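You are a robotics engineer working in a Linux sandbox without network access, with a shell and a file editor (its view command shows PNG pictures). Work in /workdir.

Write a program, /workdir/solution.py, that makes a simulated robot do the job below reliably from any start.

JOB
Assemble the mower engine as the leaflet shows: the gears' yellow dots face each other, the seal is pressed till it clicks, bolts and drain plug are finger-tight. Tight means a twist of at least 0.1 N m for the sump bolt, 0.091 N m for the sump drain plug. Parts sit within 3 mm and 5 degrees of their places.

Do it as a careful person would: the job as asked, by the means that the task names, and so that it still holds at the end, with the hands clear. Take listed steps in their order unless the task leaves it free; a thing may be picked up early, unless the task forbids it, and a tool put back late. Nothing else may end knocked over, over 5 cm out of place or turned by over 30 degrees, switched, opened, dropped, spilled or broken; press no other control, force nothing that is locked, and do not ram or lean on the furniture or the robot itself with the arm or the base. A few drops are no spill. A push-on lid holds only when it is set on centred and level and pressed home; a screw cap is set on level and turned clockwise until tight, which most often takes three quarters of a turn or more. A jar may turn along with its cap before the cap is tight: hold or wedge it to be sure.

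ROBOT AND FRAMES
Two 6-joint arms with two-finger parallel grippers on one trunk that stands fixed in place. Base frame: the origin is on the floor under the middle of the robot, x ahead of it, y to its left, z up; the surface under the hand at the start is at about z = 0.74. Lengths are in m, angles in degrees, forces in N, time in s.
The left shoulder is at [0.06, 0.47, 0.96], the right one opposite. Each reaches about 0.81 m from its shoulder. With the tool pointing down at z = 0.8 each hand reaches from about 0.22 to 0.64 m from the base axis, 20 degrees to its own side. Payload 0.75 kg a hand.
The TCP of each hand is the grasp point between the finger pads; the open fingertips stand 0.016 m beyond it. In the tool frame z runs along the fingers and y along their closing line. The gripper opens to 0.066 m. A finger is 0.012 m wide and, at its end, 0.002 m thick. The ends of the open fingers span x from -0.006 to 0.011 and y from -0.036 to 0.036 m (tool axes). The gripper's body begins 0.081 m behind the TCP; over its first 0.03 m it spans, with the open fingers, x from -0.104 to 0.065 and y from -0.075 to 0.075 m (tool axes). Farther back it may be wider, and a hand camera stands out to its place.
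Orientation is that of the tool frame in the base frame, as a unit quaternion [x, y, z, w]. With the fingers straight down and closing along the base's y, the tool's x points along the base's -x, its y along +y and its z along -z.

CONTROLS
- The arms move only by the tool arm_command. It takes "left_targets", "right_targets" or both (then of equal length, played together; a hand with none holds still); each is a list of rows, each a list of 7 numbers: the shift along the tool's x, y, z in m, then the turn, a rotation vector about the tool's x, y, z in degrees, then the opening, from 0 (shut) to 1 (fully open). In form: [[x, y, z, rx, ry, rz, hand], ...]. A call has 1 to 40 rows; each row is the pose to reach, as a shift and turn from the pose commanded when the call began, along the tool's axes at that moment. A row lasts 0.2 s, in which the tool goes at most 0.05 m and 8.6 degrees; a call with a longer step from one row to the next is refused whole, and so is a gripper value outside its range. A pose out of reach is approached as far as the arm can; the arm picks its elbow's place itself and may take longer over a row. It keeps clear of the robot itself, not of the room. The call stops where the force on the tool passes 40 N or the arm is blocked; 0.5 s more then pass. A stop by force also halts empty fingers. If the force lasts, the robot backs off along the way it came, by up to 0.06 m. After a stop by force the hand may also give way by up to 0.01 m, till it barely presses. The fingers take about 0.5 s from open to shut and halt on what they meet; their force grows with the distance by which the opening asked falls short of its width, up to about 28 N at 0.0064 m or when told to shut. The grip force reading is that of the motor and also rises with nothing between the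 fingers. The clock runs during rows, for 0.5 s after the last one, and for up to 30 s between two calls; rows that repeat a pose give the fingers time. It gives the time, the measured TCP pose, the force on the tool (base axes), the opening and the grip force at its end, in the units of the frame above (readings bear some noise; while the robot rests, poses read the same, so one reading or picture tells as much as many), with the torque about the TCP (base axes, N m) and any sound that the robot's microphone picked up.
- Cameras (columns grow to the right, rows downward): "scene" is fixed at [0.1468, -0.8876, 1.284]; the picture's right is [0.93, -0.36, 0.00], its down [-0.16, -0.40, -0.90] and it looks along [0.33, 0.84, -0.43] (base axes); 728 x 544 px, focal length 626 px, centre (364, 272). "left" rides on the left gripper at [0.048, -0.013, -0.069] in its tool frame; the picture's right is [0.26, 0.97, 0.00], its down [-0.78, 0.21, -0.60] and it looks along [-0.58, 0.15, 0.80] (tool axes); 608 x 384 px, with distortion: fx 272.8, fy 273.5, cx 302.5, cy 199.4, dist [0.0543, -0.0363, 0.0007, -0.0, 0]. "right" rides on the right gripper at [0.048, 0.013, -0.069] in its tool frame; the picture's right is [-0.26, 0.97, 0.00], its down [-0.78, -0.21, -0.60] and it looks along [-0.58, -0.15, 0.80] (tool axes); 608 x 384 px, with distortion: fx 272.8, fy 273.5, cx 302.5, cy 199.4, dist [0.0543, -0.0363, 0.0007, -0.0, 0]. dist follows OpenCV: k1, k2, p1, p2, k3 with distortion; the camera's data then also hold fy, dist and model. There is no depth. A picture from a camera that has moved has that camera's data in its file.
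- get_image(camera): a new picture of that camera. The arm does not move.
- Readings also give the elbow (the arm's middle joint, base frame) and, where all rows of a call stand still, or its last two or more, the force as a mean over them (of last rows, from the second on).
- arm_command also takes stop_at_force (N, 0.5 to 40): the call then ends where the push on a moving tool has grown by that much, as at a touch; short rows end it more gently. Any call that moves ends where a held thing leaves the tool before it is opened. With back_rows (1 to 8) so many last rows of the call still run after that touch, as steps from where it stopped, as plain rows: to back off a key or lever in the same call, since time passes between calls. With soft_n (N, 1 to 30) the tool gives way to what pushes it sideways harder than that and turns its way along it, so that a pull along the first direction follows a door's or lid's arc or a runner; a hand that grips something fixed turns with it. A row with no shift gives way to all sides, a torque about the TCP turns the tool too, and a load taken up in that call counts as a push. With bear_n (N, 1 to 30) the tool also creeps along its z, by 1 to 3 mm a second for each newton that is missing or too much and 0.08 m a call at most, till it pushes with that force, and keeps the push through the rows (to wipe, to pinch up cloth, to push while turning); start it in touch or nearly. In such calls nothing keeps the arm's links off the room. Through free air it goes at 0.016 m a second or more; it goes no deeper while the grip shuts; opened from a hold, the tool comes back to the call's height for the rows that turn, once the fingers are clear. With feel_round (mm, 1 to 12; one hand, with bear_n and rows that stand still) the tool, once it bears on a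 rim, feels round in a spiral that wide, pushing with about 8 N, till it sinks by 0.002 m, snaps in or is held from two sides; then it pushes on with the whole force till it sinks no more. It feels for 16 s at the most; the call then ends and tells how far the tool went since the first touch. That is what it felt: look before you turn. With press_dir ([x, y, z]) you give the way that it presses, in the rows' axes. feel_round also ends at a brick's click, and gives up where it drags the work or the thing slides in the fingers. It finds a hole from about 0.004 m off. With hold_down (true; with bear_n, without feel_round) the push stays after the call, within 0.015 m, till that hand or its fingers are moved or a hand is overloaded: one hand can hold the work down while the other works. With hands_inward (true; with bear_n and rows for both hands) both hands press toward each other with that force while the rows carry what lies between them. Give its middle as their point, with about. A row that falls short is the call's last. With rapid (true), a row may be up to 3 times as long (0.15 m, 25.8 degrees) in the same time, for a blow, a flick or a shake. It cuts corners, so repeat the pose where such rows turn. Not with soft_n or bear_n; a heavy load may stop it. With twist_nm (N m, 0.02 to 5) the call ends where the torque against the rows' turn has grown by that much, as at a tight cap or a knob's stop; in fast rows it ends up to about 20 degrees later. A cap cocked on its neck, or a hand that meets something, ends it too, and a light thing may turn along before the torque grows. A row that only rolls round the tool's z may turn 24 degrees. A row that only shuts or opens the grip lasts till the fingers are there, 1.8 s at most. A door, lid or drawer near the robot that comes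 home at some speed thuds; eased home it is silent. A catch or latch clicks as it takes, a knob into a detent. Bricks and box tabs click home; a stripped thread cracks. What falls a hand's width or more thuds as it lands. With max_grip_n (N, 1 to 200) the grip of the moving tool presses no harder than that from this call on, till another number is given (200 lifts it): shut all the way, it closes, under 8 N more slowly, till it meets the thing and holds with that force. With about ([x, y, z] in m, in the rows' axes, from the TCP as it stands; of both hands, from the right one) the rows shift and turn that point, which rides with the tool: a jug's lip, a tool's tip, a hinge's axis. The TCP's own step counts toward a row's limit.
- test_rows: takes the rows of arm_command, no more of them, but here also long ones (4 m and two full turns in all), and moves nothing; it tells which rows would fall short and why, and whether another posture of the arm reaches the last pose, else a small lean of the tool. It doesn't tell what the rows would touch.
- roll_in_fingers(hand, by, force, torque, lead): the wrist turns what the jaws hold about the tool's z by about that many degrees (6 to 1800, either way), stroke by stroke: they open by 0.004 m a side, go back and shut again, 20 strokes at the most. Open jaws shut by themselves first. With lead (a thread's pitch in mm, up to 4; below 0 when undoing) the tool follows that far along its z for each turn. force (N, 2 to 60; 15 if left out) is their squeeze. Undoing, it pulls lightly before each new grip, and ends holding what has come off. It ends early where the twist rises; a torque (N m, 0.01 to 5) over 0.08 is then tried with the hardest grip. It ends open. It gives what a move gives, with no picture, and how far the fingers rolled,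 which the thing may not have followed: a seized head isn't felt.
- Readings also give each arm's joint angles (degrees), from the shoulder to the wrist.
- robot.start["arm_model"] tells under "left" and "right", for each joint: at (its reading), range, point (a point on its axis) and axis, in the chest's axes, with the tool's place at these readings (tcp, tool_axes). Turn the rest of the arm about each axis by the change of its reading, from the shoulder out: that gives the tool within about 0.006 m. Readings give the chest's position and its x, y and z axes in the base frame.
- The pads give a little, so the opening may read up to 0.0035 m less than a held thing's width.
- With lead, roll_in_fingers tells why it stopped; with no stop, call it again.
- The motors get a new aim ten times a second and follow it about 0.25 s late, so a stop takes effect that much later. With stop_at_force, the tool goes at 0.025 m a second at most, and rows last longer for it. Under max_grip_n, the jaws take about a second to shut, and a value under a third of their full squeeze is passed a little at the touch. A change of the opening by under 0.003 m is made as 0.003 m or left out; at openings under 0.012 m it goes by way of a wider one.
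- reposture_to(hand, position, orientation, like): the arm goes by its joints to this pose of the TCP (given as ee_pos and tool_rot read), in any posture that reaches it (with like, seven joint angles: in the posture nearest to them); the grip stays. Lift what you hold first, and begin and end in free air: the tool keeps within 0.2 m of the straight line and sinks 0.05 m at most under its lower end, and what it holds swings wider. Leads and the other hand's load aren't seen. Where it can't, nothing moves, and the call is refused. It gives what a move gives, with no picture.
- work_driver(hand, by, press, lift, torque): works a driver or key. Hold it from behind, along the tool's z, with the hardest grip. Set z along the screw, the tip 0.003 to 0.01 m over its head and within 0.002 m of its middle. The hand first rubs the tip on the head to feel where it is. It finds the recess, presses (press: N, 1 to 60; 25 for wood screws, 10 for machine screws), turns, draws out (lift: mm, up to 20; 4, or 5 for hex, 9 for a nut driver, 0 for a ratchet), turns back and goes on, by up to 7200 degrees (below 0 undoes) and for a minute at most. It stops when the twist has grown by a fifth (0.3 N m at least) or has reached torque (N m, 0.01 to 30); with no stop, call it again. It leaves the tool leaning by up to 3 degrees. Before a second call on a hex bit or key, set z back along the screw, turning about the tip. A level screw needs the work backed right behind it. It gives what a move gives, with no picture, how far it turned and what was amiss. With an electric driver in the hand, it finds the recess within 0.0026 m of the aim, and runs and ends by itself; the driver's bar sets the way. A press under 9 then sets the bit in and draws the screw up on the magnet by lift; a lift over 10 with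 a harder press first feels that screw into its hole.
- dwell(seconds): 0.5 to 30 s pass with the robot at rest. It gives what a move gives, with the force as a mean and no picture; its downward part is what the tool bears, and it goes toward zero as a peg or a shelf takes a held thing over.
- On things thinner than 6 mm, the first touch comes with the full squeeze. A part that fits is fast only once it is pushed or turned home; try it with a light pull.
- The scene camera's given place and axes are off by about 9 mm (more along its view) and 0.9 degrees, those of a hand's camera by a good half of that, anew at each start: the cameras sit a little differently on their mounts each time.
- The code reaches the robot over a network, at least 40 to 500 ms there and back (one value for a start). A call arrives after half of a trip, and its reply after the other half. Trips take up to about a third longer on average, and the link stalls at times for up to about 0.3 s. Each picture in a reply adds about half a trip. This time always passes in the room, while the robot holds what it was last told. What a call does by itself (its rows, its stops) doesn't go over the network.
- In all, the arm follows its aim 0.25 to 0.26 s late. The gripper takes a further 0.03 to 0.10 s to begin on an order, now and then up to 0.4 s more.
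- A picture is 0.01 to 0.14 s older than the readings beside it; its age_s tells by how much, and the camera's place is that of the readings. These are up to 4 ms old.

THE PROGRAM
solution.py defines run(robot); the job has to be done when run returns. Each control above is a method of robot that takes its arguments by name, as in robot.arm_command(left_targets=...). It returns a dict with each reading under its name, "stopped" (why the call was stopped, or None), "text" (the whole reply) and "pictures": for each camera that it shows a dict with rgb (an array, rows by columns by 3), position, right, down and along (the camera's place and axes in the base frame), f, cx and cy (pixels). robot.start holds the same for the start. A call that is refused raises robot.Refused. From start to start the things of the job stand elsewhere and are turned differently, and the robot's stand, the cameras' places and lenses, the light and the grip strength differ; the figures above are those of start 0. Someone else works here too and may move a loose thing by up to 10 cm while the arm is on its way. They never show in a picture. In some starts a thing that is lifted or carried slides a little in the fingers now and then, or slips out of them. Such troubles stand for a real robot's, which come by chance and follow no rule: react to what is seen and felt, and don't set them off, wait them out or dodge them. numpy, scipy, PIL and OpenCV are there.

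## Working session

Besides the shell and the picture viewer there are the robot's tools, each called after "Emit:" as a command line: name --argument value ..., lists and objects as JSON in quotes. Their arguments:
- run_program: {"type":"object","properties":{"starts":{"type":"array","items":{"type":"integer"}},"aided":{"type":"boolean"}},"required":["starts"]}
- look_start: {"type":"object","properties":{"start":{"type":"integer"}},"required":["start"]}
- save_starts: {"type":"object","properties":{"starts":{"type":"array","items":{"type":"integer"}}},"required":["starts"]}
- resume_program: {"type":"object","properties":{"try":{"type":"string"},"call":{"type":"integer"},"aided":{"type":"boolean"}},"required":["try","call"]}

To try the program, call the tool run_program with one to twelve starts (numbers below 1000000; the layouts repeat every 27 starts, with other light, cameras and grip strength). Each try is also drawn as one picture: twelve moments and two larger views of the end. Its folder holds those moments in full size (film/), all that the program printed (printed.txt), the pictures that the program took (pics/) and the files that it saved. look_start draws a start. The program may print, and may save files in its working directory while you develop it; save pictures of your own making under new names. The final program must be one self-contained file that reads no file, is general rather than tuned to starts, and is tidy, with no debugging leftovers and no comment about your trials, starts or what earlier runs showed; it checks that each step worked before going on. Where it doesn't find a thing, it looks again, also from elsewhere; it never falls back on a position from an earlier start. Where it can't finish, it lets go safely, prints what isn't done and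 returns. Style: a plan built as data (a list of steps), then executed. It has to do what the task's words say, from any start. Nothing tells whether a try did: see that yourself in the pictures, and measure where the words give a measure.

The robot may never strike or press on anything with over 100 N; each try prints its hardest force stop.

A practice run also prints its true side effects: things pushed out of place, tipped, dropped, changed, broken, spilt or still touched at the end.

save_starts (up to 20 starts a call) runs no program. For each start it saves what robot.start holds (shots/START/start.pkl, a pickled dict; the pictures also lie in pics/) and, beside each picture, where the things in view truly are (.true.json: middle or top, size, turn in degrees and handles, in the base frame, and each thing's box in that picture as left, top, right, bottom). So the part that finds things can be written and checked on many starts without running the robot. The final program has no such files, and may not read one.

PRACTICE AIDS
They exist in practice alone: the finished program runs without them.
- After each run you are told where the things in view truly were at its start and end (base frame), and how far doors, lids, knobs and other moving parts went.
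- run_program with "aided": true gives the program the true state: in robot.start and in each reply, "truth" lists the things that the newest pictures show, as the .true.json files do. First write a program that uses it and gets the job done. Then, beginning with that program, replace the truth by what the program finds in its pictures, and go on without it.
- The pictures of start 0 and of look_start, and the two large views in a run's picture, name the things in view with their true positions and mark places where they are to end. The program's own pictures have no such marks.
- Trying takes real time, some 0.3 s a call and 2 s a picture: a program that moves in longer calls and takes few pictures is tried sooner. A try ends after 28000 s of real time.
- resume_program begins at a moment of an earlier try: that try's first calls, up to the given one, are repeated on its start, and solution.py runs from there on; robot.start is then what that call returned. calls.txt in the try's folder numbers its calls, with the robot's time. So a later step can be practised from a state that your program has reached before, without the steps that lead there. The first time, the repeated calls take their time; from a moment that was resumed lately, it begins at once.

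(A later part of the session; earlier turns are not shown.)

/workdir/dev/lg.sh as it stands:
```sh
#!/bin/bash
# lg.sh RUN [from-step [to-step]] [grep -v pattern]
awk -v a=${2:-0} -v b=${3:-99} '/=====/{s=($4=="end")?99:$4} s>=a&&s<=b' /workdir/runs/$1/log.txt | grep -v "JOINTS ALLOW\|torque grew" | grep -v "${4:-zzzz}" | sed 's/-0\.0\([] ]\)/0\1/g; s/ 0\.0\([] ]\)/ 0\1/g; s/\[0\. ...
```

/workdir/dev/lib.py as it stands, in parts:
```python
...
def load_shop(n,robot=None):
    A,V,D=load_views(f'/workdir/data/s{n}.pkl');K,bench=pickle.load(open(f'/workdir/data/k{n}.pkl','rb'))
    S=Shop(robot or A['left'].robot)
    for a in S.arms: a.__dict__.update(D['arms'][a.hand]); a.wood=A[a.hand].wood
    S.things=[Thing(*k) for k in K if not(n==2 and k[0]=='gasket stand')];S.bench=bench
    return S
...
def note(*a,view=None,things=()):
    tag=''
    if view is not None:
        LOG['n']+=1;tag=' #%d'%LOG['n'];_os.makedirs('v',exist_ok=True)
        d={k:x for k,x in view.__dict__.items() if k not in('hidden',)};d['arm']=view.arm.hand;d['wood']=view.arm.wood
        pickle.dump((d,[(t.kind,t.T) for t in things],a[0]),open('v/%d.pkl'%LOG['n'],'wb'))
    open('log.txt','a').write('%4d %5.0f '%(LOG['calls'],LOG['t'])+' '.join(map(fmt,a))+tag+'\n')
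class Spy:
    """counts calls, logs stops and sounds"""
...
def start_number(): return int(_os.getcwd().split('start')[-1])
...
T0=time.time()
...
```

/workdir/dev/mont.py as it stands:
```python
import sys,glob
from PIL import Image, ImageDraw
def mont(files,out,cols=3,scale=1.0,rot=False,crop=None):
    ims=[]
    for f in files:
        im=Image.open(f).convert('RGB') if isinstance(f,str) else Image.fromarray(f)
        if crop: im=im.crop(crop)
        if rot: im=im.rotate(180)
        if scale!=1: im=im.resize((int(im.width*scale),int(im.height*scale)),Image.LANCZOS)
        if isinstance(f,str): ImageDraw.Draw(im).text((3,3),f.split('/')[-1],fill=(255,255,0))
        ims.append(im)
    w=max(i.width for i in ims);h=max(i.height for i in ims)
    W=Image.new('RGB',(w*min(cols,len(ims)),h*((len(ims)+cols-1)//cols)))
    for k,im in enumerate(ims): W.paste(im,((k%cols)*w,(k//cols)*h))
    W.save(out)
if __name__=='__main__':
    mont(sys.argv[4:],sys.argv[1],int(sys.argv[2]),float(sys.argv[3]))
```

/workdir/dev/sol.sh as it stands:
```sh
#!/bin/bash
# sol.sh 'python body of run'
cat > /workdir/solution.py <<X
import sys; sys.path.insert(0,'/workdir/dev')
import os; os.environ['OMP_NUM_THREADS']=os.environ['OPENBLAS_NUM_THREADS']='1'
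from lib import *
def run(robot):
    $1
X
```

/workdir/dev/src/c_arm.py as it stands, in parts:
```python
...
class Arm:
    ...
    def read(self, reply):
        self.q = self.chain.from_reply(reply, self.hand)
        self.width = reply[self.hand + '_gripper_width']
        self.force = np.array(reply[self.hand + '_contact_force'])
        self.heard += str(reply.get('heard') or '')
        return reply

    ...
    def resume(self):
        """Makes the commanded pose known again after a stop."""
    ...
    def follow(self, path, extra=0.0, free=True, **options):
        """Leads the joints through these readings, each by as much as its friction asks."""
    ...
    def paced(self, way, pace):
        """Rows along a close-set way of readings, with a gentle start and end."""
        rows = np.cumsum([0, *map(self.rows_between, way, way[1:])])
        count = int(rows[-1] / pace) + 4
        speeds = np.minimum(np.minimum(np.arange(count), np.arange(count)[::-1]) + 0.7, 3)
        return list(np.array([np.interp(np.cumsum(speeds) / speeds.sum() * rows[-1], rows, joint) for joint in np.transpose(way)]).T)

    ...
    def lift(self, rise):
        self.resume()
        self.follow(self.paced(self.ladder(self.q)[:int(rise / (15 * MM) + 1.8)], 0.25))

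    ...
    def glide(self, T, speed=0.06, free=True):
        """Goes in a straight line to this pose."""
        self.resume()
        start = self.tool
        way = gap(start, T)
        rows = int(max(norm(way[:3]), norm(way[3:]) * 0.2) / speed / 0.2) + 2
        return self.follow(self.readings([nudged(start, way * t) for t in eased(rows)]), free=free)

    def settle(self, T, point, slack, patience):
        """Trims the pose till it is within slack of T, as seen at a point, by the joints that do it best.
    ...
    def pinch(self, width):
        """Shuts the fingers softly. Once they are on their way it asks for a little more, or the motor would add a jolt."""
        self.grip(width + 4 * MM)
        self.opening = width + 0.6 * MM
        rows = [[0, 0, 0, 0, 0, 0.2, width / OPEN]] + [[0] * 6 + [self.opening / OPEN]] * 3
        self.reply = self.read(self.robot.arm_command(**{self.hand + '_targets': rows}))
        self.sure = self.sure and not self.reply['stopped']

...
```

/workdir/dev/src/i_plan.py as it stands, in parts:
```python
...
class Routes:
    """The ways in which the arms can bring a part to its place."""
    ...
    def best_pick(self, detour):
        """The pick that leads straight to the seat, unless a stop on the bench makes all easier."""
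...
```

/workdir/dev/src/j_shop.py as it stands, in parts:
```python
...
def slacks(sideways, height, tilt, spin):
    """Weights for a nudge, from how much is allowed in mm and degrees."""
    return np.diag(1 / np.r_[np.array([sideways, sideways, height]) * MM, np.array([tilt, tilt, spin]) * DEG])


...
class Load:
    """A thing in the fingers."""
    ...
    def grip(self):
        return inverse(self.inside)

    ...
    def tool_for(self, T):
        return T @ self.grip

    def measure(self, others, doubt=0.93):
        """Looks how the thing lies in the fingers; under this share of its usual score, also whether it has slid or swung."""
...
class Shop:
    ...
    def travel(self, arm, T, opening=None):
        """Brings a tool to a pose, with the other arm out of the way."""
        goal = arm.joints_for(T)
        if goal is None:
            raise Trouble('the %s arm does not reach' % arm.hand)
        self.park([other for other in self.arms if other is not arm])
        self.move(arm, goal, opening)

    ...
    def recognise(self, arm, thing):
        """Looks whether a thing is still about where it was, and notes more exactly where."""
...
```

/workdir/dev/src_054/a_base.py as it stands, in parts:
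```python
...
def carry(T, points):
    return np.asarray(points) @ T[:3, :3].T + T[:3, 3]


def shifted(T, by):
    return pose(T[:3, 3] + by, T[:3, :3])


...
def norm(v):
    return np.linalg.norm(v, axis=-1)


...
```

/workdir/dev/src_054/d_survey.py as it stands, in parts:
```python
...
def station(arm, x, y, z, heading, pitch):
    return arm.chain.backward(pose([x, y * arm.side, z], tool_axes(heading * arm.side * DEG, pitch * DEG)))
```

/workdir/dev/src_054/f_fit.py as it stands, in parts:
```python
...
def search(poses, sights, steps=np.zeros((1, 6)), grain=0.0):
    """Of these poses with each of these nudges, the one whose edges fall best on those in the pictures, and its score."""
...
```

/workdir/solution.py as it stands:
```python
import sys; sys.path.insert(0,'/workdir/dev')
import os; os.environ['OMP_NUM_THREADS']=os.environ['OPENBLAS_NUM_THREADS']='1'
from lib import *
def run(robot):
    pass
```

```bash
cd /workdir; W=150 dev/lg.sh 055_start19 4 5 'haul\|bear\|stock' | head -60; cat dev/show.py
```

```text
180 ===== 4 washer real 519 cpu 12
180 pick washer right 3.39 H(-0.5,0,0) 0.90
182 recognise washer [0.1 -0.8 0.2 0 0.0 0] 1.02 #34
188 touch [-1.1 -1.4 -1.6 -0.5 0.2 -0.1] [-2.4 -2.8 4.8]
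189 at grip [-0.5 -1.6 -1.5 -0.4 0.2 -0.1]
190 recognise washer [0.2 0 0.2 0 0.0 0] 0.99 #35
191 shut 33.90 32.80 [0.8 0 1.6 0 0.3 -0.1]
193 measure washer [1.3 0 0.5 -0.1 -0.8 0] 0.85 33.90 #36
195 measure washer [0.1 0 -0.5 0 1.2 0] 0.90 33.90 #37
197 down [-2.2 -2.3 -0.4 -0.5 0.1 -0.1]
201 recognise washer [-1.0 -0.3 0.2 0 0.0 0] 1.04 #38
201 pick washer left 0.01 H(-0.5,0,0) 0.00
205 recognise washer [0.2 0 -0.1 0 0.0 0] 1.02 #39
212 touch [-1.2 1.4 -1.0 0.3 0.3 0.4] [-0.1 -0.9 9.0]
213 at grip [-0.9 0.9 -1.1 0.2 0.2 0.5]
214 recognise washer [-0.5 -0.3 0.3 0 0.0 0] 1.00 #40
215 shut 33.90 33.20 [1.4 0 0.9 0 0.2 -0.6]
217 measure washer [0.1 0.1 0.3 -0.2 -0.9 0] 1.01 33.90 #41
219 measure washer [0.2 0.1 0 -0.1 -0.6 0] 0.97 33.90 #42
225 over mouth [-0.2 0.1 -3.0 0 0 0.2]
226 dipped -6.77 [0.7 -1.3 0 -0.7 -0.7 0.2] [-3.5 4.0 0]
227 measure washer [0.2 -0.1 -0.4 0 0.5 0] 0.99 33.90 #43
230 seated 1.07 [-0.2 0.1 0 -0.4 -0.3 -0.2] [-2.9 3.4 -1.7]
234 gauge washer [0.8 -0.2 43.3 0 0.0 90.2] 43.26 0.72 #44
234 stand left 2.71 0.00
236 gauge washer [0.5 -0.3 36.1 0 0.0 90.2] 36.08 0.57 #45
236 stand left 3.71 0.00
238 gauge washer [0.8 -0.3 42.3 0.1 0 90.2] 42.31 0.53 #46
238 TROUBLE the washer does not show in its place
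310 found
311 gauge washer [-0.5 0 -3.0 0 0.0 0] -3.00 0.00 #47
311 stand left 0.50 0.00
314 gauge washer [-0.1 -0.1 44.0 0 0.0 0] 44.01 0.48 #48
314 stand left 2.25 0.00
316 gauge washer [0 -0.3 41.3 0 0 0] 41.26 0.43 #49
316 TROUBLE the washer does not show in its place
388 found
389 gauge washer [-0.5 0 -3.0 0 0.0 0] -3.00 0.00 #50
389 stand left 0.50 0.00
392 gauge washer [0.1 -0.3 44.1 0 0.0 0] 44.05 0.45 #51
392 stand left 2.24 0.00
394 gauge washer [0.4 -0.2 38.8 0 0 0] 38.75 0.41 #52
394 TROUBLE the washer does not show in its place
466 found
467 gauge washer [-0.5 0 -3.0 0 0.0 0] -3.00 0.00 #53
467 stand left 0.50 0.00
470 gauge washer [0 0 43.9 0 0.0 0] 43.91 0.44 #54
470 stand left 2.22 0.00
472 gauge washer [0.7 -0.4 37.7 0 0 0] 37.66 0.44 #55
472 TROUBLE the washer does not show in its place
544 found
545 gauge washer [-0.5 0 -3.0 0 0.0 0] -3.00 0.00 #56
545 stand left 0.50 0.00
548 gauge washer [0.1 0 43.9 0 0.0 0] 43.88 0.49 #57
548 stand left 2.24 0.00
550 gauge washer [0.1 -0.5 43.1 0 0 0] 43.14 0.42 #58
550 TROUBLE the washer does not show in its place
622 found
623 gauge washer [-0.5 0 -3.0 0 0.0 0] -3.00 0.00 #59
623 stand left 0.50 0.00
"""show.py RUN n n n ... [-w half_mm] [-raw] -> v/a.png"""
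from lib import *
a=sys.argv[1:];raw='-raw' in a;full='-full' in a;half=None
if '-w' in a: i=a.index('-w');half=float(a[i+1])*MM;del a[i:i+2]
a=[x for x in a if x[0]!='-'];ims=[]
for x in a[1:]:
    run,n=x.split(':') if ':' in x else (a[0],x)
    v,th,tag=load_note(run+'*' if '_' not in run else run,int(n))
    if full or not th: im=(255*(v.rgb/255)**.7).astype(np.uint8)
    else: im=overlay(v,[] if raw else th[:1],th[0].middle,half or min(th[0].radius*1.5+6*MM,.09),330)
    im=np.ascontiguousarray(im);cv2.putText(im,'%s %s'%(n,tag),(3,12),0,.45,(255,255,0));ims.append(im)
mont(ims,'/workdir/v/a.png',2 if full else 4)
```

```bash
cd /workdir/dev; export OMP_NUM_THREADS=1; python show.py 055_start19 44 45 46 48 055_start48:85 055_start48:90 055_start48:93 055_start48:94 -w 70
```

```text
(no output)
```

View /workdir/v/a.png

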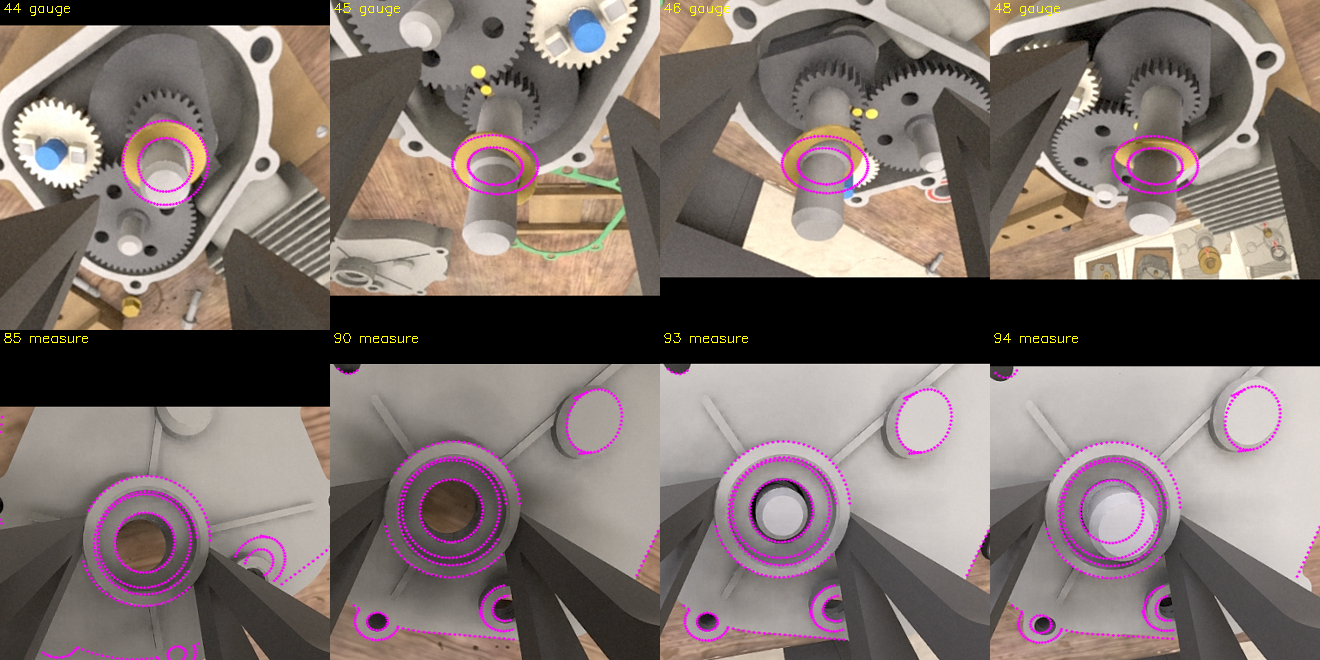

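```bash
cd /workdir; grep ===== runs/055_start2/log.txt; W=150 dev/lg.sh 055_start19 8 9 'haul\|stock' | head -40;  W=150 dev/lg.sh 055_start19 13 15 'haul\|stock\|bear' | head -50
```

```text
   4     9 ===== 0 timing gear real 8 cpu 0
  60    85 ===== 1 camshaft real 125 cpu 5
 131   189 ===== 2 governor gear real 289 cpu 8
 157   222 ===== 3 sleeve real 333 cpu 9
 181   252 ===== 4 washer real 376 cpu 11
 211   289 ===== 5 bearing real 433 cpu 13
 276   373 ===== 6 dowel real 580 cpu 16
 340   462 ===== 7 dowel real 676 cpu 19
 445   591 ===== 8 gasket real 856 cpu 23
 478   645 ===== 9 cover real 938 cpu 28
 601   986 ===== 10 bolt real 1492 cpu 36
 692  1159 ===== 11 bolt real 1670 cpu 40
 790  1338 ===== 12 bolt real 1884 cpu 45
 994  1641 ===== 13 bolt real 2197 cpu 52
1105  1842 ===== 14 plug real 2424 cpu 57
1204  2006 ===== 15 seal real 2811 cpu 60
1261  2082 ===== 16 pulley real 2953 cpu 64
1283  2120 ===== end
867 ===== 8 gasket real 2021 cpu 99
867 pick gasket left 0.67 H(-1.5,0,0) 0.18
869 recognise gasket [-0.6 0 0.0 0 0.0 0.1] 1.02 #97
879 touch [1.2 -1.0 2.7 -0.1 -0.8 -0.1] [-2.7 -0.8 2.2]
880 at grip [1.5 -1.1 2.6 -0.2 -0.8 -0.1]
881 recognise gasket [-0.3 -0.1 0.1 0 0 -0.1] 1.02 #98
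883 shut 18.00 5.10 [-1.3 0 -2.5 0 -0.9 0.1]
885 measure gasket [0.2 0.2 -1.3 0.8 0.9 0.1] 0.99 18.00 #99
887 measure gasket [0 0.1 -0.8 0.5 0.8 -0.2] 0.98 18.00 #100
889 measure gasket [0 0 -0.9 0.7 0.7 -0.1] 0.98 18.00 #101
894 over mouth [-0.6 0.8 -2.9 0 0 0]
895 dipped -4.98 [0.7 0 0.5 -0.6 -0.6 -0.3] [-1.7 1.5 1.6]
898 stand left 0.00 0.00
901 gauge gasket [-0.4 0.4 -0.8 0 -0.1 0.3] -0.79 0.97 #102
901 true gasket z 0.1 yaw -90.00 tilt 0 engine -64.4
901 ===== 9 cover real 2085 cpu 103
901 pick cover left 3.64 H(27,0,0) 10.00
903 recognise cover [0.1 0.2 0.1 0 0.0 0] 0.98 #103
906 at grip [0 -0.2 0.3 0 0.1 -0.1]
907 recognise cover [-0.1 -0.3 0 0.0 0 -0.1] 0.92 #104
908 shut 45.80 33.00 [0.3 0 0.1 0 0 0.1]
916 slid? 0.26 0.50 [14.2 0 0.4 0.2 27.3 0]
916 measure cover [0.1 0.1 0.4 -0.2 0.1 -0.3] 0.26 44.40 #105
916 TROUBLE the cover is not in the fingers
917 slid? 0.29 0.49 [14.6 0.3 0.1 -0.3 27.5 0.2]
917 measure cover [-0.1 0.1 0.5 -0.2 0.1 0] 0.29 44.40 #106
919 slid? 0.29 0.45 [10.4 0.3 1.5 -0.2 21.0 0]
919 measure cover [-0.2 -0.2 0.3 0.2 -0.4 0.4] 0.29 44.40 #107
923 down [-0.5 1.1 -4.1 0 0.4 0]
998 found (cover [612.4 366.5 760.4] 0.00 1.06)
998 pick cover left 3.22 H(27,0,0) 10.00
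1001 recognise cover [-0.3 0.2 0 0 0.0 0] 1.00 #108
1010 at grip [0.9 0 -0.6 -0.7 -0.1 -0.1]
1011 recognise cover [0.3 -0.2 0.1 0 0.0 0] 0.91 #109
1012 shut 44.40 32.90 [0.9 0 0.6 0 0.6 0.1]
1040 measure cover [0.5 0.2 0.8 0 0.5 -0.1] 0.90 44.40 #110
1043 slid? 0.64 0.93 [1.5 -0.1 2.4 0.1 2.9 -0.5]
1043 measure cover [1.5 -0.1 2.4 0.1 2.9 -0.5] 0.93 44.40 #111
1052 over mouth [-0.3 -0.3 -2.5 0.1 0.3 0]
1053 dipped -5.60 [2.0 -1.8 0.7 -0.7 -0.5 0.1] [-3.9 3.9 -5.2]
1523 ===== 13 bolt real 3505 cpu 165
1523 pick bolt right 41.64 H(13,0,18) 42.74
1527 recognise bolt [-0.6 0.3 0 0.7 -1.2 0.9] 1.08 #151
1546 at grip [-0.9 0 -4.5 -1.3 1.5 0.9]
1547 recognise bolt [0.8 0.6 -0.1 -5.9 9.1 -0.1] 0.92 #152
1548 shut 0.00 23.20 [2.0 -5.0 3.2 10.8 -1.9 13.1]
1550 slid? 0.31 0.43 [12.8 -0.1 -4.8 0.6 24.2 -0.1]
1550 measure bolt [0.1 -0.1 0 0.1 -0.1 -0.1] 0.31 0.00 #153
1550 TROUBLE the bolt is not in the fingers
1551 slid? 0.29 0.43 [12.8 0 -4.7 0.8 24.2 -0.1]
1551 measure bolt [0.3 0 0 0.0 0.4 0] 0.29 0.00 #154
1624 found (bolt [641.4 -2.9 746.5] 81.79 0.93)
1624 pick bolt left inf H(40.3,0,0) 132.79
1624 TROUBLE no hand can bring the bolt to its place
1696 found
1696 pick bolt left inf H(40.3,0,0) 132.68
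1696 TROUBLE no hand can bring the bolt to its place
1768 found
1768 pick bolt left inf H(40.3,0,0) 132.72
1768 TROUBLE no hand can bring the bolt to its place
1840 found
1840 pick bolt left inf H(40.3,0,0) 132.62
1840 TROUBLE no hand can bring the bolt to its place
1912 found
1912 pick bolt left inf H(40.3,0,0) 132.23
1912 TROUBLE no hand can bring the bolt to its place
1912 FAIL the bolt could not be fitted
1912 ===== 14 plug real 4116 cpu 237
1912 pick plug right 4.11 H(11.2,0,0) 20.00
1914 recognise plug [0 -0.1 0.1 0 0.0 -0.7] 1.32 #155
1917 at grip [0.4 0.5 0.3 0.2 -0.3 0.1]
1918 recognise plug [-0.2 -0.1 -0.1 0 0.0 0.6] 1.03 #156
1919 shut 14.80 32.90 [0 0 -0.1 -4.1 -0.1 -11.3]
1920 STOPPED stopped in row 6 (right hand): the held thing left the tool; the commanded pose is now the measured one
1921 measure plug [-0.1 -0.2 -0.2 0 0.1 0] 0.10 0.00 #157
1921 TROUBLE the plug is not in the fingers
1922 measure plug [-0.3 -0.2 -0.2 0 -0.2 0] 0.10 0.00 #158
1996 found (plug [545.8 -54.2 746.7] 56.30 0.78)
1996 pick plug left inf H(11.2,0,0) 153.11
1996 TROUBLE no hand can bring the plug to its place
2068 found (plug [545.1 -54.3 747.2] 59.36 0.78)
2068 pick plug left inf H(11.2,0,0) 151.79
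2068 TROUBLE no hand can bring the plug to its place
2140 found (plug [544.9 -53.8 746.5] 59.20 0.73)
2140 pick plug left inf H(11.2,0,0) 151.37
2140 TROUBLE no hand can bring the plug to its place
2212 found
2212 pick plug left inf H(11.2,0,0) 147.25
2212 TROUBLE no hand can bring the plug to its place
2284 found
```

```bash
cd /workdir; for d in runs/05[345]_*; do awk -v d=$d '/===== 8/{f=1} /===== 9/{f=0} f&&/ shut | touch |STOPPED/{print d, $0}' $d/log.txt | cut -c6-120; done; ls runs/055_start19; cat runs/055_start19/printed.txt | tail -5; grep -n "^--- 88[0-3] " -A12 runs/055_start19/texts.txt | grep -i "^[0-9]*.---\|left_gripper\|left_finger\|^[0-9]*-t:" 
```

```text
053_start29  464   756 touch [-1.0 0.1 -0.0 0.5 0.3 -0.1] [-1.1 0.5 2.2]
053_start29  468   761 shut 17.90 2.70 [-0.1 0.0 -0.6 0.0 -0.2 -0.0]
053_start34  557   920 touch [-0.1 -0.6 0.9 -0.2 0.0 0.2] [0.0 -1.0 1.6]
053_start34  561   925 shut 18.00 3.10 [-0.5 0.0 -1.0 0.0 -0.0 -0.4]
055_start19  879  2015 touch [1.2 -1.0 2.7 -0.1 -0.8 -0.1] [-2.7 -0.8 2.2]
055_start19  883  2022 shut 18.00 5.10 [-1.3 -0.0 -2.5 -0.0 -0.9 0.1]
055_start2  454   608 touch [-1.1 -0.5 -0.4 0.0 0.2 0.2] [-1.2 -0.6 1.5]
055_start2  458   612 shut 17.90 2.70 [-0.5 0.0 0.3 0.0 -0.1 -0.1]
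055_start43  399   613 touch [-0.4 -0.7 1.7 -0.1 -0.2 -0.3] [-1.4 0.5 1.4]
055_start43  403   617 shut 18.20 3.80 [1.1 -0.0 -1.8 -0.0 -0.2 0.3]
055_start45 1639  4455 touch [0.6 -0.2 0.9 0.1 0.0 0.1] [-0.2 0.2 2.5]
055_start45 1643  4459 shut 18.20 2.80 [-2.0 0.0 -0.7 0.0 -0.2 -0.3]
055_start48  702  1584 touch [1.4 -0.1 1.9 0.0 -0.6 0.0] [-2.5 1.0 0.7]
055_start48  706  1590 shut 18.00 3.20 [-1.5 -0.0 -2.0 -0.0 -0.5 0.0]
055_start49  456   686 touch [0.2 -0.2 2.6 -0.2 -0.3 0.1] [-2.9 2.8 1.4]
055_start49  460   691 shut 18.10 3.20 [-0.0 0.0 -2.1 0.0 -0.4 -0.3]
055_start50  342   521 touch [-0.5 0.2 1.0 0.3 0.4 -0.0] [-1.8 1.2 1.7]
055_start50  346   526 shut 17.90 3.10 [-0.8 -0.0 -1.2 0.0 -0.3 -0.2]
calls.txt
film
film.png
known10.pkl
known11.pkl
known12.pkl
known13.pkl
known14.pkl
known15.pkl
known16.pkl
known17.pkl
known2.pkl
known3.pkl
known4.pkl
known5.pkl
known6.pkl
known7.pkl
known8.pkl
known9.pkl
log.txt
pics
printed.txt
s0.pkl
s1.pkl
s10.pkl
s11.pkl
s12.pkl
s13.pkl
s14.pkl
s2.pkl
s3.pkl
s4.pkl
s5.pkl
s6.pkl
s7.pkl
s8.pkl
s9.pkl
solution.py
survey10.pkl
survey11.pkl
survey12.pkl
survey13.pkl
survey14.pkl
survey15.pkl
survey16.pkl
survey17.pkl
survey2.pkl
survey3.pkl
survey4.pkl
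survey5.pkl
survey6.pkl
survey7.pkl
survey8.pkl
survey9.pkl
texts.txt
trace.txt
v
Trouble: no hand can bring the plug to its place.
Trouble: no hand can bring the plug to its place.
Trouble: no hand can bring the plug to its place.
Trouble: no hand can bring the plug to its place.
failed 14 plug the plug could not be fitted
13590:--- 880 arm_command
13591-t: 2017.0
13596-left_gripper_width: 0.0307
13597-left_finger_force: 0.0
13612:--- 881 get_image
13614:--- 882 arm_command
13615-t: 2019.6
13621-left_gripper_width: 0.0206
13622-left_finger_force: 0.0
13638:--- 883 arm_command
13639-t: 2021.5
13645-left_gripper_width: 0.018
13646-left_finger_force: 5.1awk: fatal: cannot open file `runs/054_start37/log.txt' for reading: No such file or directory
awk: fatal: cannot open file `runs/054_start40/log.txt' for reading: No such file or directory
awk: fatal: cannot open file `runs/054_start42/log.txt' for reading: No such file or directory
awk: fatal: cannot open file `runs/054_start43/log.txt' for reading: No such file or directory
awk: fatal: cannot open file `runs/054_start44/log.txt' for reading: No such file or directory
awk: fatal: cannot open file `runs/054_start45/log.txt' for reading: No such file or directory
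awk: fatal: cannot open file `runs/054_start47/log.txt' for reading: No such file or directory
awk: fatal: cannot open file `runs/054_start48/log.txt' for reading: No such file or directory
awk: fatal: cannot open file `runs/054_start49/log.txt' for reading: No such file or directory
awk: fatal: cannot open file `runs/054_start50/log.txt' for reading: No such file or directory
awk: fatal: cannot open file `runs/054_start51/log.txt' for reading: No such file or directory
awk: fatal: cannot open file `runs/054_start52/log.txt' for reading: No such file or directory
```

```bash
cd /workdir/dev; python - <<'X'
import re,glob
for d in sorted(glob.glob('/workdir/runs/05[35]_*')):
    L=open(d+'/log.txt').read().split('\n');f=0;full=[]
    T=open(d+'/texts.txt').read()
    for l in L:
        if '===== 8' in l:f=1
        if '===== 9' in l:f=0
        if f and ' pick ' in l: hand=l.split()[4]
        if f and ' shut ' in l:
            n=int(l.split()[0]);o=[]
            for k in (n-3,n-1,n,n+1,n+3):
                m=re.search(r'--- %d \w+\n(.*?)(?=\n--- )'%k,T,re.S).group(1)
                g=lambda s:(re.search(hand+'_'+s+r': (\S+)',m) or [0,'-'])[1]
                o.append((g('gripper_width'),g('finger_force')))
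            F=[float(x) for x in re.findall(hand+r'_finger_force: (\S+)',T)]
            print(d[-7:],hand,o,max(F))
X
ls; cat x_soft.py | head -40
```

```text
start29 left [('0.0311', '0.1'), ('0.0213', '0.0'), ('0.0179', '2.7'), ('0.0179', '1.9'), ('0.0179', '2.9')] 34.1
start34 left [('0.0309', '0.1'), ('0.0211', '0.1'), ('0.018', '3.1'), ('0.018', '3.5'), ('0.018', '3.2')] 33.7
start19 left [('0.0307', '0.0'), ('0.0206', '0.0'), ('0.018', '5.1'), ('0.018', '4.8'), ('0.018', '4.8')] 33.8
_start2 left [('0.0312', '0.1'), ('0.0213', '0.1'), ('0.0179', '2.7'), ('0.0179', '2.9'), ('0.0179', '2.5')] 33.6
start43 left [('0.031', '0.0'), ('0.0211', '0.0'), ('0.0182', '3.8'), ('0.0182', '3.2'), ('0.0182', '3.0')] 33.8
start45 left [('0.0312', '0.1'), ('0.0213', '0.0'), ('0.0182', '2.8'), ('0.0182', '3.0'), ('0.0182', '2.6')] 31.9
start48 left [('0.031', '0.0'), ('0.0209', '0.1'), ('0.018', '3.2'), ('0.018', '2.8'), ('0.018', '2.9')] 28.8
start49 left [('0.0311', '0.1'), ('0.0211', '0.0'), ('0.0181', '3.2'), ('0.0181', '3.0'), ('0.0181', '3.1')] 33.9
start50 left [('0.0311', '0.1'), ('0.021', '0.1'), ('0.0179', '3.1'), ('0.0179', '3.2'), ('0.0179', '3.1')] 32.1
__pycache__
ba0.py
build.py
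cal_runs.py
cam.py
circ.py
cu.py
e1.py
e2.py
e3.py
e4.py
ed.py
fit0.py
fit1.py
fit2.py
fit3.py
kin.py
lg.sh
lib.py
mont.py
pick_survey.py
plot.py
show.py
showat.py
showfull.py
showk.py
showtip.py
sol.sh
src
src_040
src_042
src_054
src_v1
t_bench.py
t_bolt.py
t_cal.py
t_cal2.py
t_cal3.py
t_chk.py
t_col.py
t_cov.py
t_dim.py
t_dim2.py
t_dot.py
t_dowel.py
t_drift.py
t_drop.py
t_find.py
t_fix.py
t_foul.py
t_gas.py
t_gas2.py
t_gas3.py
t_grip.py
t_hard.py
t_meas.py
t_one.py
t_pin.py
t_reach.py
t_servo.py
t_spring.py
t_stand.py
t_step.py
t_why.py
t_why2.py
tr.py
x0.py
x_body.py
x_plug.py
x_servo.py
x_servo2.py
x_servo3.py
x_soft.py
x_soft2.py
x_soft3.py
x_survey.py
from lib import *
import lib
COND={n:[20.9,17.3] for n in range(30)}
def soft(robot):
    n=start_number();S=load_shop(n,Spy(robot));rng=np.random.default_rng(n)
    for a in S.arms: a.resume(); a.follow(a.paced(np.linspace(a.q,station(a,*PARK),20),1.)+[station(a,*PARK)])
    step=PLAN[8];t=[t for t in S.things if t.kind==step.kind][0];T0=t.T.copy()
    p=Routes(S,step,t).best_pick(3);a=p.arm;S.travel(a,shifted(t.T@p.grip,UP*HOVER),.027);S.recognise(a,t)
    out=[]
    for w in np.arange(16.3,18.25,.1):
        a.send([a.aim]*2,(w+3.6)*MM);a.send([a.aim]*2,w*MM);out.append('%.1f:%.1f/%.1f'%(w,a.width/MM,a.reply[a.hand+'_finger_force']));a.send([a.aim],27*MM)
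    note('empty',*out)
    for j in range(20):
        tool=t.T@p.grip;a.glide(tool,.03);a.settle(tool,carry(tool,PAD),slacks(.8,1,1,1),2);S.recognise(a,t)
        ok=all([a.send([a.aim]*2,w*MM) for w in COND[n]])
        f=a.reply[a.hand+'_finger_force'];w=a.width/MM;L=Load(a,t,p.hold,p.grip);I=L.inside
        ok2=a.glide(shifted(a.tool,UP*12*MM),.03);f2=a.reply[a.hand+'_finger_force'];L.measure([]);droop=norm(gap(I,L.inside)[3:])/DEG
        a.glide(shifted(L.tool_for(T0),UP*2.5*MM),.03)
        note('trial',ok,w,f,ok2,f2,droop,a.reply[a.hand+'_finger_force']);a.grip(.027);t.T=T0.copy();S.recognise(a,t)
    a.lift(HOVER);S.park(S.arms)
```

```bash
cd /workdir/dev; python - <<'X'
import re,glob,pickle,numpy as np
for d in sorted(glob.glob('/workdir/runs/05[35]_*')):
    T=open(d+'/texts.txt').read();o=[]
    for hand in('left','right'):
        W=np.array([(float(a),float(b)) for a,b in re.findall(hand+r'_gripper_width: (\S+)\n'+hand+r'_finger_force: (\S+)',T)])
        w=W[(W[:,1]<.3)&(W[:,0]>.012),0]*1000
        ph=np.exp(2j*np.pi*w);u=np.unique(np.round(w,1));s=[]
        for lo,hi in((12,25),(25,40),(40,60),(64,70)):
            m=(w>lo)&(w<hi)
            s.append('%.2f(%.1f)'%(np.angle(ph[m].mean())/2/np.pi,abs(ph[m].mean())) if m.any() else '-')
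        o.append(' '.join(s))
    print(d[-7:],' | '.join(o))
X
grep -h "^--- 88[23] " -A1 ../runs/055_start19/texts.txt | grep t:; for p in 2:458 43:403 48:706 49:460 50:346; do n=${p#*:}; grep -h "^--- \($n\|$((n-1))\) " -A1 ../runs/055_start${p%:*}/texts.txt | grep t: | tr '\n' ' '; echo; done
```

```text
start28 0.40(0.7) 0.19(0.9) -0.10(0.1) -0.00(1.0) | 0.47(0.6) -0.20(1.0) -0.08(0.6) -0.00(1.0)
start29 0.12(0.9) 0.10(1.0) 0.29(0.9) 0.10(1.0) | -0.24(0.5) -0.05(0.5) 0.38(0.2) 0.10(1.0)
start30 - - - 0.10(1.0) | -0.27(0.4) 0.15(0.7) -0.42(0.2) -0.15(0.7)
start31 - - - -0.10(1.0) | - - -0.00(1.0) -0.10(1.0)
start32 - - - -0.00(1.0) | 0.40(1.0) 0.33(0.8) 0.10(0.4) -0.16(0.9)
start33 - - - -0.00(1.0) | - - - -0.00(1.0)
start34 -0.15(0.6) -0.01(0.9) -0.06(0.3) -0.02(0.8) | -0.31(0.3) 0.23(0.2) -0.48(0.6) -0.00(0.4)
start35 0.30(1.0) 0.50(0.6) -0.00(0.4) -0.10(1.0) | - - -0.50(0.9) -0.10(1.0)
start19 0.35(0.3) -0.03(0.6) -0.01(0.9) -0.17(0.8) | 0.41(0.4) 0.06(0.3) -0.23(0.1) 0.04(0.7)
_start2 -0.20(1.0) 0.25(1.0) 0.26(0.9) -0.00(1.0) | 0.08(0.2) -0.38(0.5) -0.08(0.2) -0.00(0.9)
start43 -0.22(0.7) 0.02(0.5) 0.16(0.3) -0.00(1.0) | -0.39(0.6) 0.37(0.4) 0.35(0.3) -0.16(0.6)
start45 -0.48(0.2) -0.18(0.7) 0.02(0.4) -0.02(0.8) | -0.28(0.6) 0.00(1.0) -0.13(0.7) -0.21(0.9)
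start48 -0.39(0.5) -0.20(0.5) 0.49(0.7) -0.10(1.0) | 0.03(0.6) -0.10(1.0) -0.04(0.7) -0.10(1.0)
start49 -0.06(0.6) 0.10(1.0) 0.10(0.4) -0.12(0.9) | 0.46(0.2) 0.09(0.2) 0.06(0.3) -0.10(1.0)
start50 -0.16(0.9) 0.10(1.0) 0.50(0.4) 0.10(1.0) | -0.12(0.3) -0.17(0.5) -0.19(0.2) 0.10(1.0)
start52 - - -0.10(1.0) -0.10(1.0) | -0.29(0.5) -0.08(0.8) -0.04(0.2) -0.10(1.0)
t: 2019.6
t: 2021.5
t: 611.1 t: 612.5 
t: 615.7 t: 617.2 
t: 1588.2 t: 1590.0 
t: 689.4 t: 690.9 
t: 524.1 t: 525.6 
```

```bash
cd /workdir; sed -n '879,886p' runs/055_start19/calls.txt | cut -c1-200; sed -n '704,708p' runs/055_start48/calls.txt | cut -c1-200; cat dev/x_soft3.py; ls runs | grep "^04[4-9]\|^05[0-2]" | tr '\n' ' '; for s in 7 8 9; do head -c 900 runs/052_start$s/log.txt; echo; done
```

```text
879 2015.0 s arm_command
880 2017.0 s arm_command
881 2017.5 s get_image
882 2019.6 s arm_command
883 2021.5 s arm_command
884 2023.8 s arm_command
885 2024.4 s get_image
886 2030.0 s arm_command
704 1586.1 s get_image
705 1588.2 s arm_command
706 1590.0 s arm_command
707 1592.1 s arm_command
708 1592.6 s get_image
from lib import *
import lib
def soft(robot):
    n=start_number();S=load_shop(n,Spy(robot))
    for a in S.arms: a.resume(); a.follow(a.paced(np.linspace(a.q,station(a,*PARK),20),1.)+[station(a,*PARK)])
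    p=carry(S.place_of(PLAN[0],0),UP*137*MM)
    a,tool=S.stand_over(p,TIP,.030,HOVER);a.glide(tool,.03);a.settle(tool,p,slacks(.6,1,1,3),6)
    def rows(ws):
        t=lib.LOG['t'];r=a.robot.arm_command(**{a.hand+'_targets':[[0]*6+[w/66] for w in ws]});a.read(r)
        return '%s%.1f/%.1f/%.1f'%('!'*bool(r['stopped']),a.width/MM,r[a.hand+'_finger_force'],r['t']-t)
    note('hand',a.hand,rows([66,66]));rows([27,27]);rows([0,0]);rows([27,27])
    for w in np.arange(18.6,15.3,-.1):
        out=[]
        for j in range(2):
            out.append(rows([w,w]));rows([27,27])
        note('ask',float(w),*out)
    a.sure=False;a.lift(HOVER);S.park(S.arms)
044_start1 044_start3 044_start5 045_start5 046_start5 047_start5 048_start0 048_start1 048_start3 048_start4 048_start5 048_start6 048_start7 048_start8 049_start0 049_start1 049_start11 049_start5 049_start6 049_start7 049_start8 049_start9 050_start7 050_start8 050_start9 051_start0 051_start7 051_start8 051_start9 052_start7 052_start8 052_start9    7    14 recognise gasket [0.2 -0.2 0.1 0.0 0.0 0.0] 1.04 #1
  11    18 recognise gasket [-0.3 0.0 -0.0 -0.0 -0.0 -0.2] 1.02 #2
  15    23 measure gasket [-0.5 0.2 -1.0 0.6 0.9 -0.3] 0.92 18.00 #3
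  18    27 recognise gasket [0.1 -0.3 0.0 -0.0 0.0 -0.1] 1.02 #4
  22    31 recognise gasket [-0.0 0.1 0.2 -0.0 0.0 0.1] 1.01 #5
  26    36 measure gasket [-0.9 0.2 -1.4 1.0 0.9 -0.6] 0.92 18.00 #6
  29    40 recognise gasket [-0.5 -0.3 -0.1 0.0 0.0 0.3] 1.02 #7
  33    44 recognise gasket [0.2 0.2 0.2 0.0 -0.0 0.0] 1.02 #8
  37    49 measure gasket [-0.7 0.2 -1.1 0.8 1.2 -0.7] 0.92 18.00 #9
  40    53 recognise gasket [0.4 -0.4 0.1 -0.0 0.0 0.2] 1.03 #10
  43    56 recognise gasket [-0.2 0.0 0.2 -0.0 -0.0 0.0] 1.01 #11
  47    60 measure gasket [-2.3 0.3 -4.2 3.9 1.0 -1.3] 0.92 18.00 #12
  50    65 recognise gasket [1.1 0.1 0.1 -0.0 0.0 1.1] 1.02 #13
  54    69 recognise gasket [0.1 0.3 0.1 
   7    13 recognise gasket [0.1 0.3 0.1 -0.0 -0.0 0.2] 1.04 #1
  10    16 recognise gasket [-0.4 -0.3 0.2 0.0 0.0 -0.1] 1.02 #2
  14    21 measure gasket [-1.5 0.2 -0.6 -0.4 0.5 -1.4] 1.02 18.00 #3
  17    24 recognise gasket [-1.3 -0.8 0.2 0.0 0.0 0.0] 1.01 #4
  19    26 recognise gasket [0.3 0.1 0.2 -0.0 0.0 0.5] 0.99 #5
  23    30 measure gasket [-0.6 0.2 -0.5 -0.4 0.8 -0.4] 1.03 18.00 #6
  26    34 recognise gasket [-0.9 -1.2 0.2 -0.0 -0.0 0.1] 0.99 #7
  28    35 recognise gasket [-0.7 0.7 0.2 0.0 -0.0 -0.5] 1.02 #8
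  32    39 measure gasket [-1.5 0.2 -0.7 -0.1 0.5 -1.4] 1.02 18.00 #9
  35    43 recognise gasket [-0.8 -0.8 0.2 0.0 0.0 0.3] 0.99 #10
  39    46 recognise gasket [-0.6 0.1 0.2 0.0 0.0 -0.5] 1.02 #11
  43    50 measure gasket [-1.5 0.2 -0.8 0.0 0.2 -1.6] 1.02 18.00 #12
  46    54 recognise gasket [0.9 -0.2 0.1 0.0 -0.0 0.1] 1.02 #13
  50    57 recognise gasket [-0.1 -0.0
   7    12 recognise gasket [-0.2 -0.1 0.1 0.0 -0.0 0.3] 0.96 #1
  10    16 recognise gasket [-0.3 -0.0 0.1 -0.0 -0.0 -0.1] 1.05 #2
  14    20 measure gasket [-1.7 0.2 -1.2 0.3 0.7 -1.2] 1.02 17.90 #3
  17    23 recognise gasket [0.4 0.1 0.1 0.0 0.0 0.5] 1.03 #4
  21    26 recognise gasket [0.2 0.2 0.1 0.0 0.0 -0.2] 1.04 #5
  25    30 measure gasket [-0.1 0.2 -0.9 0.3 0.8 -0.5] 1.03 17.90 #6
  28    34 recognise gasket [1.4 0.2 0.2 -0.0 -0.0 0.3] 1.03 #7
  31    36 recognise gasket [-0.6 0.0 0.1 -0.0 -0.0 -0.3] 1.04 #8
  35    40 measure gasket [-0.9 0.2 -1.0 0.3 0.9 -1.0] 1.03 17.90 #9
  38    43 recognise gasket [1.1 0.1 0.2 -0.0 0.0 0.2] 1.03 #10
  41    45 recognise gasket [0.1 -0.1 0.1 0.0 -0.0 -0.0] 1.04 #11
  45    49 measure gasket [-0.5 0.2 -0.8 0.3 1.0 -1.3] 1.02 17.90 #12
  48    52 recognise gasket [1.1 -0.1 0.1 -0.0 0.0 -0.1] 1.03 #13
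  50    54 recognise gasket [0.5 0.0 0.1
```

```bash
cd /workdir; for s in 0 1 11 5 6 7 8 9; do grep -h empty runs/049_start$s/log.txt | sed 's/.*empty//; s#/0\.[0-9]##g' | cut -c1-200; grep trial runs/049_start$s/log.txt | head -8 | awk '{printf "%s/%s ", $5,$6}'; echo; done;  for s in 7 8 9; do grep -v "recog\|measure" runs/052_start$s/log.txt | head -6 | cut -c1-150; done; cat runs/052_start7/solution.py | tail -2; cat dev/x_soft2.py | tail -14
```

```text
 16.3:16.0 16.4:16.0 16.5:17.0 16.6:17.0 16.7:17.0 16.8:17.0 16.9:17.0 17.0:17.0 17.1:17.0 17.2:17.0 17.3:17.0 17.4:17.0 17.5:17.0 17.6:17.9 17.7:17.9 17.8:17.9 17.9:17.9 18.0:17.9 18.1:17.9 18.2:17.9
18.10/3.30 18.10/3.30 18.10/2.30 17.90/3.00 18.10/2.70 18.10/3.10 18.10/2.50 18.10/2.60 
 16.3:16.1 16.4:16.1 16.5:16.1 16.6:17.0 16.7:17.0 16.8:17.0 16.9:17.0 17.0:17.0 17.1:17.0 17.2:17.0 17.3:17.0 17.4:17.0 17.5:17.0 17.6:18.0 17.7:18.0 17.8:18.0 17.9:18.0 18.0:18.0 18.1:18.0 18.2:18.0
18.00/3.30 18.00/3.30 18.00/2.60 18.00/2.90 18.00/2.90 18.00/2.90 18.00/3.20 18.00/3.10 
 16.3:16.0 16.4:16.0 16.5:16.0 16.6:16.8 16.7:16.8 16.8:16.8 16.9:16.8 17.0:16.8 17.1:16.8 17.2:16.8 17.3:16.8 17.4:16.8 17.5:16.8 17.6:18.0 17.7:18.0 17.8:18.0 17.9:18.0 18.0:18.0 18.1:18.0 18.2:18.0
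18.00/4.00 18.00/3.20 18.00/3.50 18.00/3.40 18.00/3.10 18.00/3.60 18.00/4.00 18.00/3.30 
 16.3:15.9 16.4:15.9 16.5:15.9 16.6:17.0 16.7:17.0 16.8:17.0 16.9:17.0 17.0:17.0 17.1:17.0 17.2:17.0 17.3:17.0 17.4:17.0 17.5:17.0 17.6:18.1 17.7:18.1 17.8:18.1 17.9:18.1 18.0:18.1 18.1:18.1 18.2:18.1
18.10/3.50 18.10/2.90 18.10/3.50 18.10/3.40 18.10/3.40 18.10/3.70 18.10/3.50 18.10/2.70 
 16.3:16.0 16.4:16.0 16.5:17.0 16.6:17.0 16.7:17.0 16.8:17.0 16.9:17.0 17.0:17.0 17.1:17.0 17.2:17.0 17.3:17.0 17.4:17.0 17.5:17.0 17.6:18.1 17.7:18.1 17.8:18.1 17.9:18.1 18.0:18.1 18.1:18.1 18.2:18.1
18.10/3.20 18.10/3.60 18.10/3.40 18.10/3.20 18.10/3.40 18.10/3.60 18.10/3.60 18.10/2.90 
 16.3:15.9 16.4:15.9 16.5:17.1 16.6:17.1 16.7:17.1 16.8:17.1 16.9:17.1 17.0:17.1 17.1:17.1 17.2:17.1 17.3:17.1 17.4:17.1 17.5:17.1 17.6:18.0 17.7:18.0 17.8:18.0 17.9:18.0 18.0:18.0 18.1:18.0 18.2:18.0
18.00/2.80 18.00/3.10 18.00/2.90 18.00/3.30 18.00/3.20 18.00/3.20 18.00/3.30 18.00/2.90 
 16.3:16.0 16.4:16.0 16.5:17.0 16.6:17.0 16.7:17.0 16.8:17.0 16.9:17.0 17.0:17.0 17.1:17.0 17.2:17.0 17.3:17.0 17.4:17.0 17.5:17.0 17.6:18.0 17.7:18.0 17.8:18.0 17.9:18.0 18.0:18.0 18.1:18.0 18.2:18.0
17.20/31.60 17.20/32.10 17.00/31.80 17.90/3.30 17.20/32.00 17.20/32.60 17.20/32.10 17.20/32.40 
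 16.3:16.0 16.4:16.0 16.5:17.0 16.6:17.0 16.7:17.0 16.8:17.0 16.9:17.0 17.0:17.0 17.1:17.0 17.2:17.0 17.3:17.0 17.4:17.0 17.5:17.0 17.6:17.9 17.7:17.9 17.8:17.9 17.9:17.9 18.0:17.9 18.1:17.9 18.2:17.9
17.90/2.90 17.90/3.60 18.10/3.20 17.90/3.30 17.90/3.10 18.10/4.20 17.90/3.50 17.90/3.50 
  61    78 var (17 17.50 1) 18.0/3/1.5>4d1 18.0/3/1.6>3d1 18.0/3/1.6>3d2 18.0/3/1.5>3d4 18.0/3/1.6>3d2
 115   142 var (17 17.40 1) 18.0/4/1.5>3d2 18.0/3/1.6>3d2 18.0/3/1.5>3d2 18.0/3/1.5>3d2 18.0/4/1.6>3d1
 165   202 var (17 17.70 1) 18.0/2/1.6>3d2 18.0/3/1.5>3d2 18.0/3/1.6>3d2 18.0/3/1.6>3d1 18.0/3/1.5>2d1
 215   262 var (17 18.20 1) 18.0/3/1.6>3d2 18.0/3/1.5>3d3 18.0/3/1.6>3d2 18.0/3/1.6>3d2 18.0/3/1.6>2d3
 268   324 var (17 17.50 0) 18.0/3/1.5>3d2 18.0/4/1.6>3d1 18.0/3/1.6>3d2 18.0/3/1.6>3d1 18.0/3/1.6>3d1
 321   387 var (17.40 17.40 0) 18.0/3/1.5>3d2 18.0/4/1.6>3d1 18.0/4/1.6>3d2 18.0/3/1.6>3d2 18.0/3/1.6>3d1
  57    65 var (17 17.50 1) 18.0/4/1.5>4d2 18.0/3/1.5>3d1 18.0/3/1.5>3d2 18.0/4/1.5>3d2 18.0/3/1.4>4d1
 106   116 var (17 17.40 1) 18.0/3/1.6>3d2 18.0/4/1.5>4d1 18.0/3/1.4>3d2 18.0/3/1.4>3d1 18.0/3/1.5>3d2
 154   165 var (17 17.70 1) 18.0/3/1.5>4d1 18.0/4/1.5>4d2 18.0/3/1.5>4d1 18.0/3/1.5>3d2 18.0/3/1.5>3d1
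 204   217 var (17 18.20 1) 18.0/3/1.4>3d2 18.0/3/1.4>4d1 18.2/1/1.5>0d2 18.0/3/1.5>2d1 18.0/3/1.4>3d2
 254   269 var (17 17.50 0) 18.0/4/1.5>3d1 18.0/4/1.5>4d2 18.0/4/1.5>3d1 18.0/4/1.5>3d1 18.0/4/1.5>3d1
 301   317 var (17.40 17.40 0) 18.0/3/1.5>3d1 18.0/3/1.5>3d1 18.0/4/1.5>3d1 18.0/3/1.5>3d1 18.0/4/1.5>3d0
  57    61 var (17 17.50 1) 17.9/3/1.4>3d1 17.9/4/1.4>3d1 17.9/4/1.4>3d1 17.9/3/1.4>3d2 17.9/3/1.4>4d1
 102   105 var (17 17.40 1) 17.9/3/1.4>3d2 17.9/3/1.5>3d1 17.9/3/1.5>3d1 17.9/4/1.5>3d1 17.9/3/1.4>4d1
 154   154 var (17 17.70 1) 17.9/3/1.5>3d2 17.9/3/1.4>3d1 17.9/3/1.4>3d2 17.9/4/1.4>3d2 17.9/3/1.4>3d1
 201   199 var (17 18.20 1) 17.9/3/1.4>3d1 17.9/4/1.4>4d1 17.9/3/1.4>3d1 17.9/3/1.4>3d2 17.9/3/1.4>3d2
 246   244 var (17 17.50 0) 17.9/3/1.4>3d1 18.1/4/1.4>3d2 17.9/3/1.4>3d1 17.9/4/1.4>3d2 17.9/3/1.5>3d1
 293   290 var (17.40 17.40 0) 17.9/4/1.4>3d2 17.9/4/1.4>4d2 17.9/4/1.4>4d1 17.9/3/1.4>3d1 17.9/3/1.4>3d1
def run(robot):
    import x_soft2; x_soft2.soft(robot)
    p=Routes(S,step,t).best_pick(3);a=p.arm;S.travel(a,shifted(t.T@p.grip,UP*HOVER),.027);S.recognise(a,t)
    for var in VAR:
        out=[]
        for j in range(reps):
            a.resume();tool=t.T@p.grip;a.glide(tool,.03);a.settle(tool,carry(tool,PAD),slacks(.8,1,1,1),2);S.recognise(a,t)
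            a.send([a.aim]*2,21*MM);t0=lib.LOG['t']
            r=a.read(a.robot.arm_command(**{a.hand+'_targets':[[0,0,0,0,0,.2*var[2],var[0]/66]]+[[0]*6+[var[1]/66]]*3}));a.opening=var[1]*MM
            if r['stopped']: a.sure=False
            s='%s%.1f/%.0f/%.1f'%('!'*bool(r['stopped']),a.width/MM,r[a.hand+'_finger_force'],r['t']-t0)
            L=Load(a,t,p.hold,p.grip);I=L.inside
            ok=a.glide(shifted(a.tool,UP*12*MM),.03);s+='>%s%.0f'%('!'*(not ok),a.reply[a.hand+'_finger_force']);L.measure([]);s+='d%.0f'%(norm(gap(I,L.inside)[3:])/DEG)
            a.glide(shifted(L.tool_for(T0),UP*2.5*MM),.03);a.grip(.027);t.T=T0.copy();S.recognise(a,t);out.append(s)
        note('var',var,*out)
    a.lift(HOVER);S.park(S.arms)
```

```bash
cd /workdir/dev; cat > x_soft4.py <<'X'
from lib import *
import lib
def soft(robot):
    n=start_number();R=Spy(robot)
    def both(w,k=2):
        r=R.arm_command(left_targets=[[0]*6+[w/66]]*k,right_targets=[[0]*6+[w/66]]*k)
        return '%.1f|%.1f'%(r['left_gripper_width']/MM,r['right_gripper_width']/MM)
    out=[]
    for w in (17,18,16,17):
        both(31);a=both(w+4);out.append('%g:%s %g:%s'%(w+4,a,w,both(w)))
    note('empty',*out);both(66)
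    if n!=19: return
    S=load_shop(n,R)
    for a in S.arms: a.resume(); a.follow(a.paced(np.linspace(a.q,station(a,*PARK),20),1.)+[station(a,*PARK)])
    step=PLAN[8];t=[t for t in S.things if t.kind==step.kind][0];T0=t.T.copy()
    p=Routes(S,step,t).best_pick(3);a=p.arm;S.travel(a,shifted(t.T@p.grip,UP*HOVER),.031);S.recognise(a,t)
    for j in range(4):
        a.resume();tool=t.T@p.grip;a.glide(tool,.03);a.settle(tool,carry(tool,PAD),slacks(.8,1,1,1),2);S.recognise(a,t)
        a.pinch(18*MM);s='%s%.1f/%.1f'%('!'*bool(a.reply['stopped']),a.width/MM,a.reply[a.hand+'_finger_force'])
        L=Load(a,t,p.hold,p.grip);I=L.inside
        ok=a.glide(shifted(a.tool,UP*12*MM),.03);s+='>%s%.1f'%('!'*(not ok),a.reply[a.hand+'_finger_force']);L.measure([]);s+=' d%.0f'%(norm(gap(I,L.inside)[3:])/DEG)
        a.glide(shifted(L.tool_for(T0),UP*2.5*MM),.03);a.grip(.031);t.T=T0.copy();S.recognise(a,t);note('trial',s)
    a.lift(HOVER)
X
./sol.sh "import x_soft4; x_soft4.soft(robot)"
```

```text
(no output)
```

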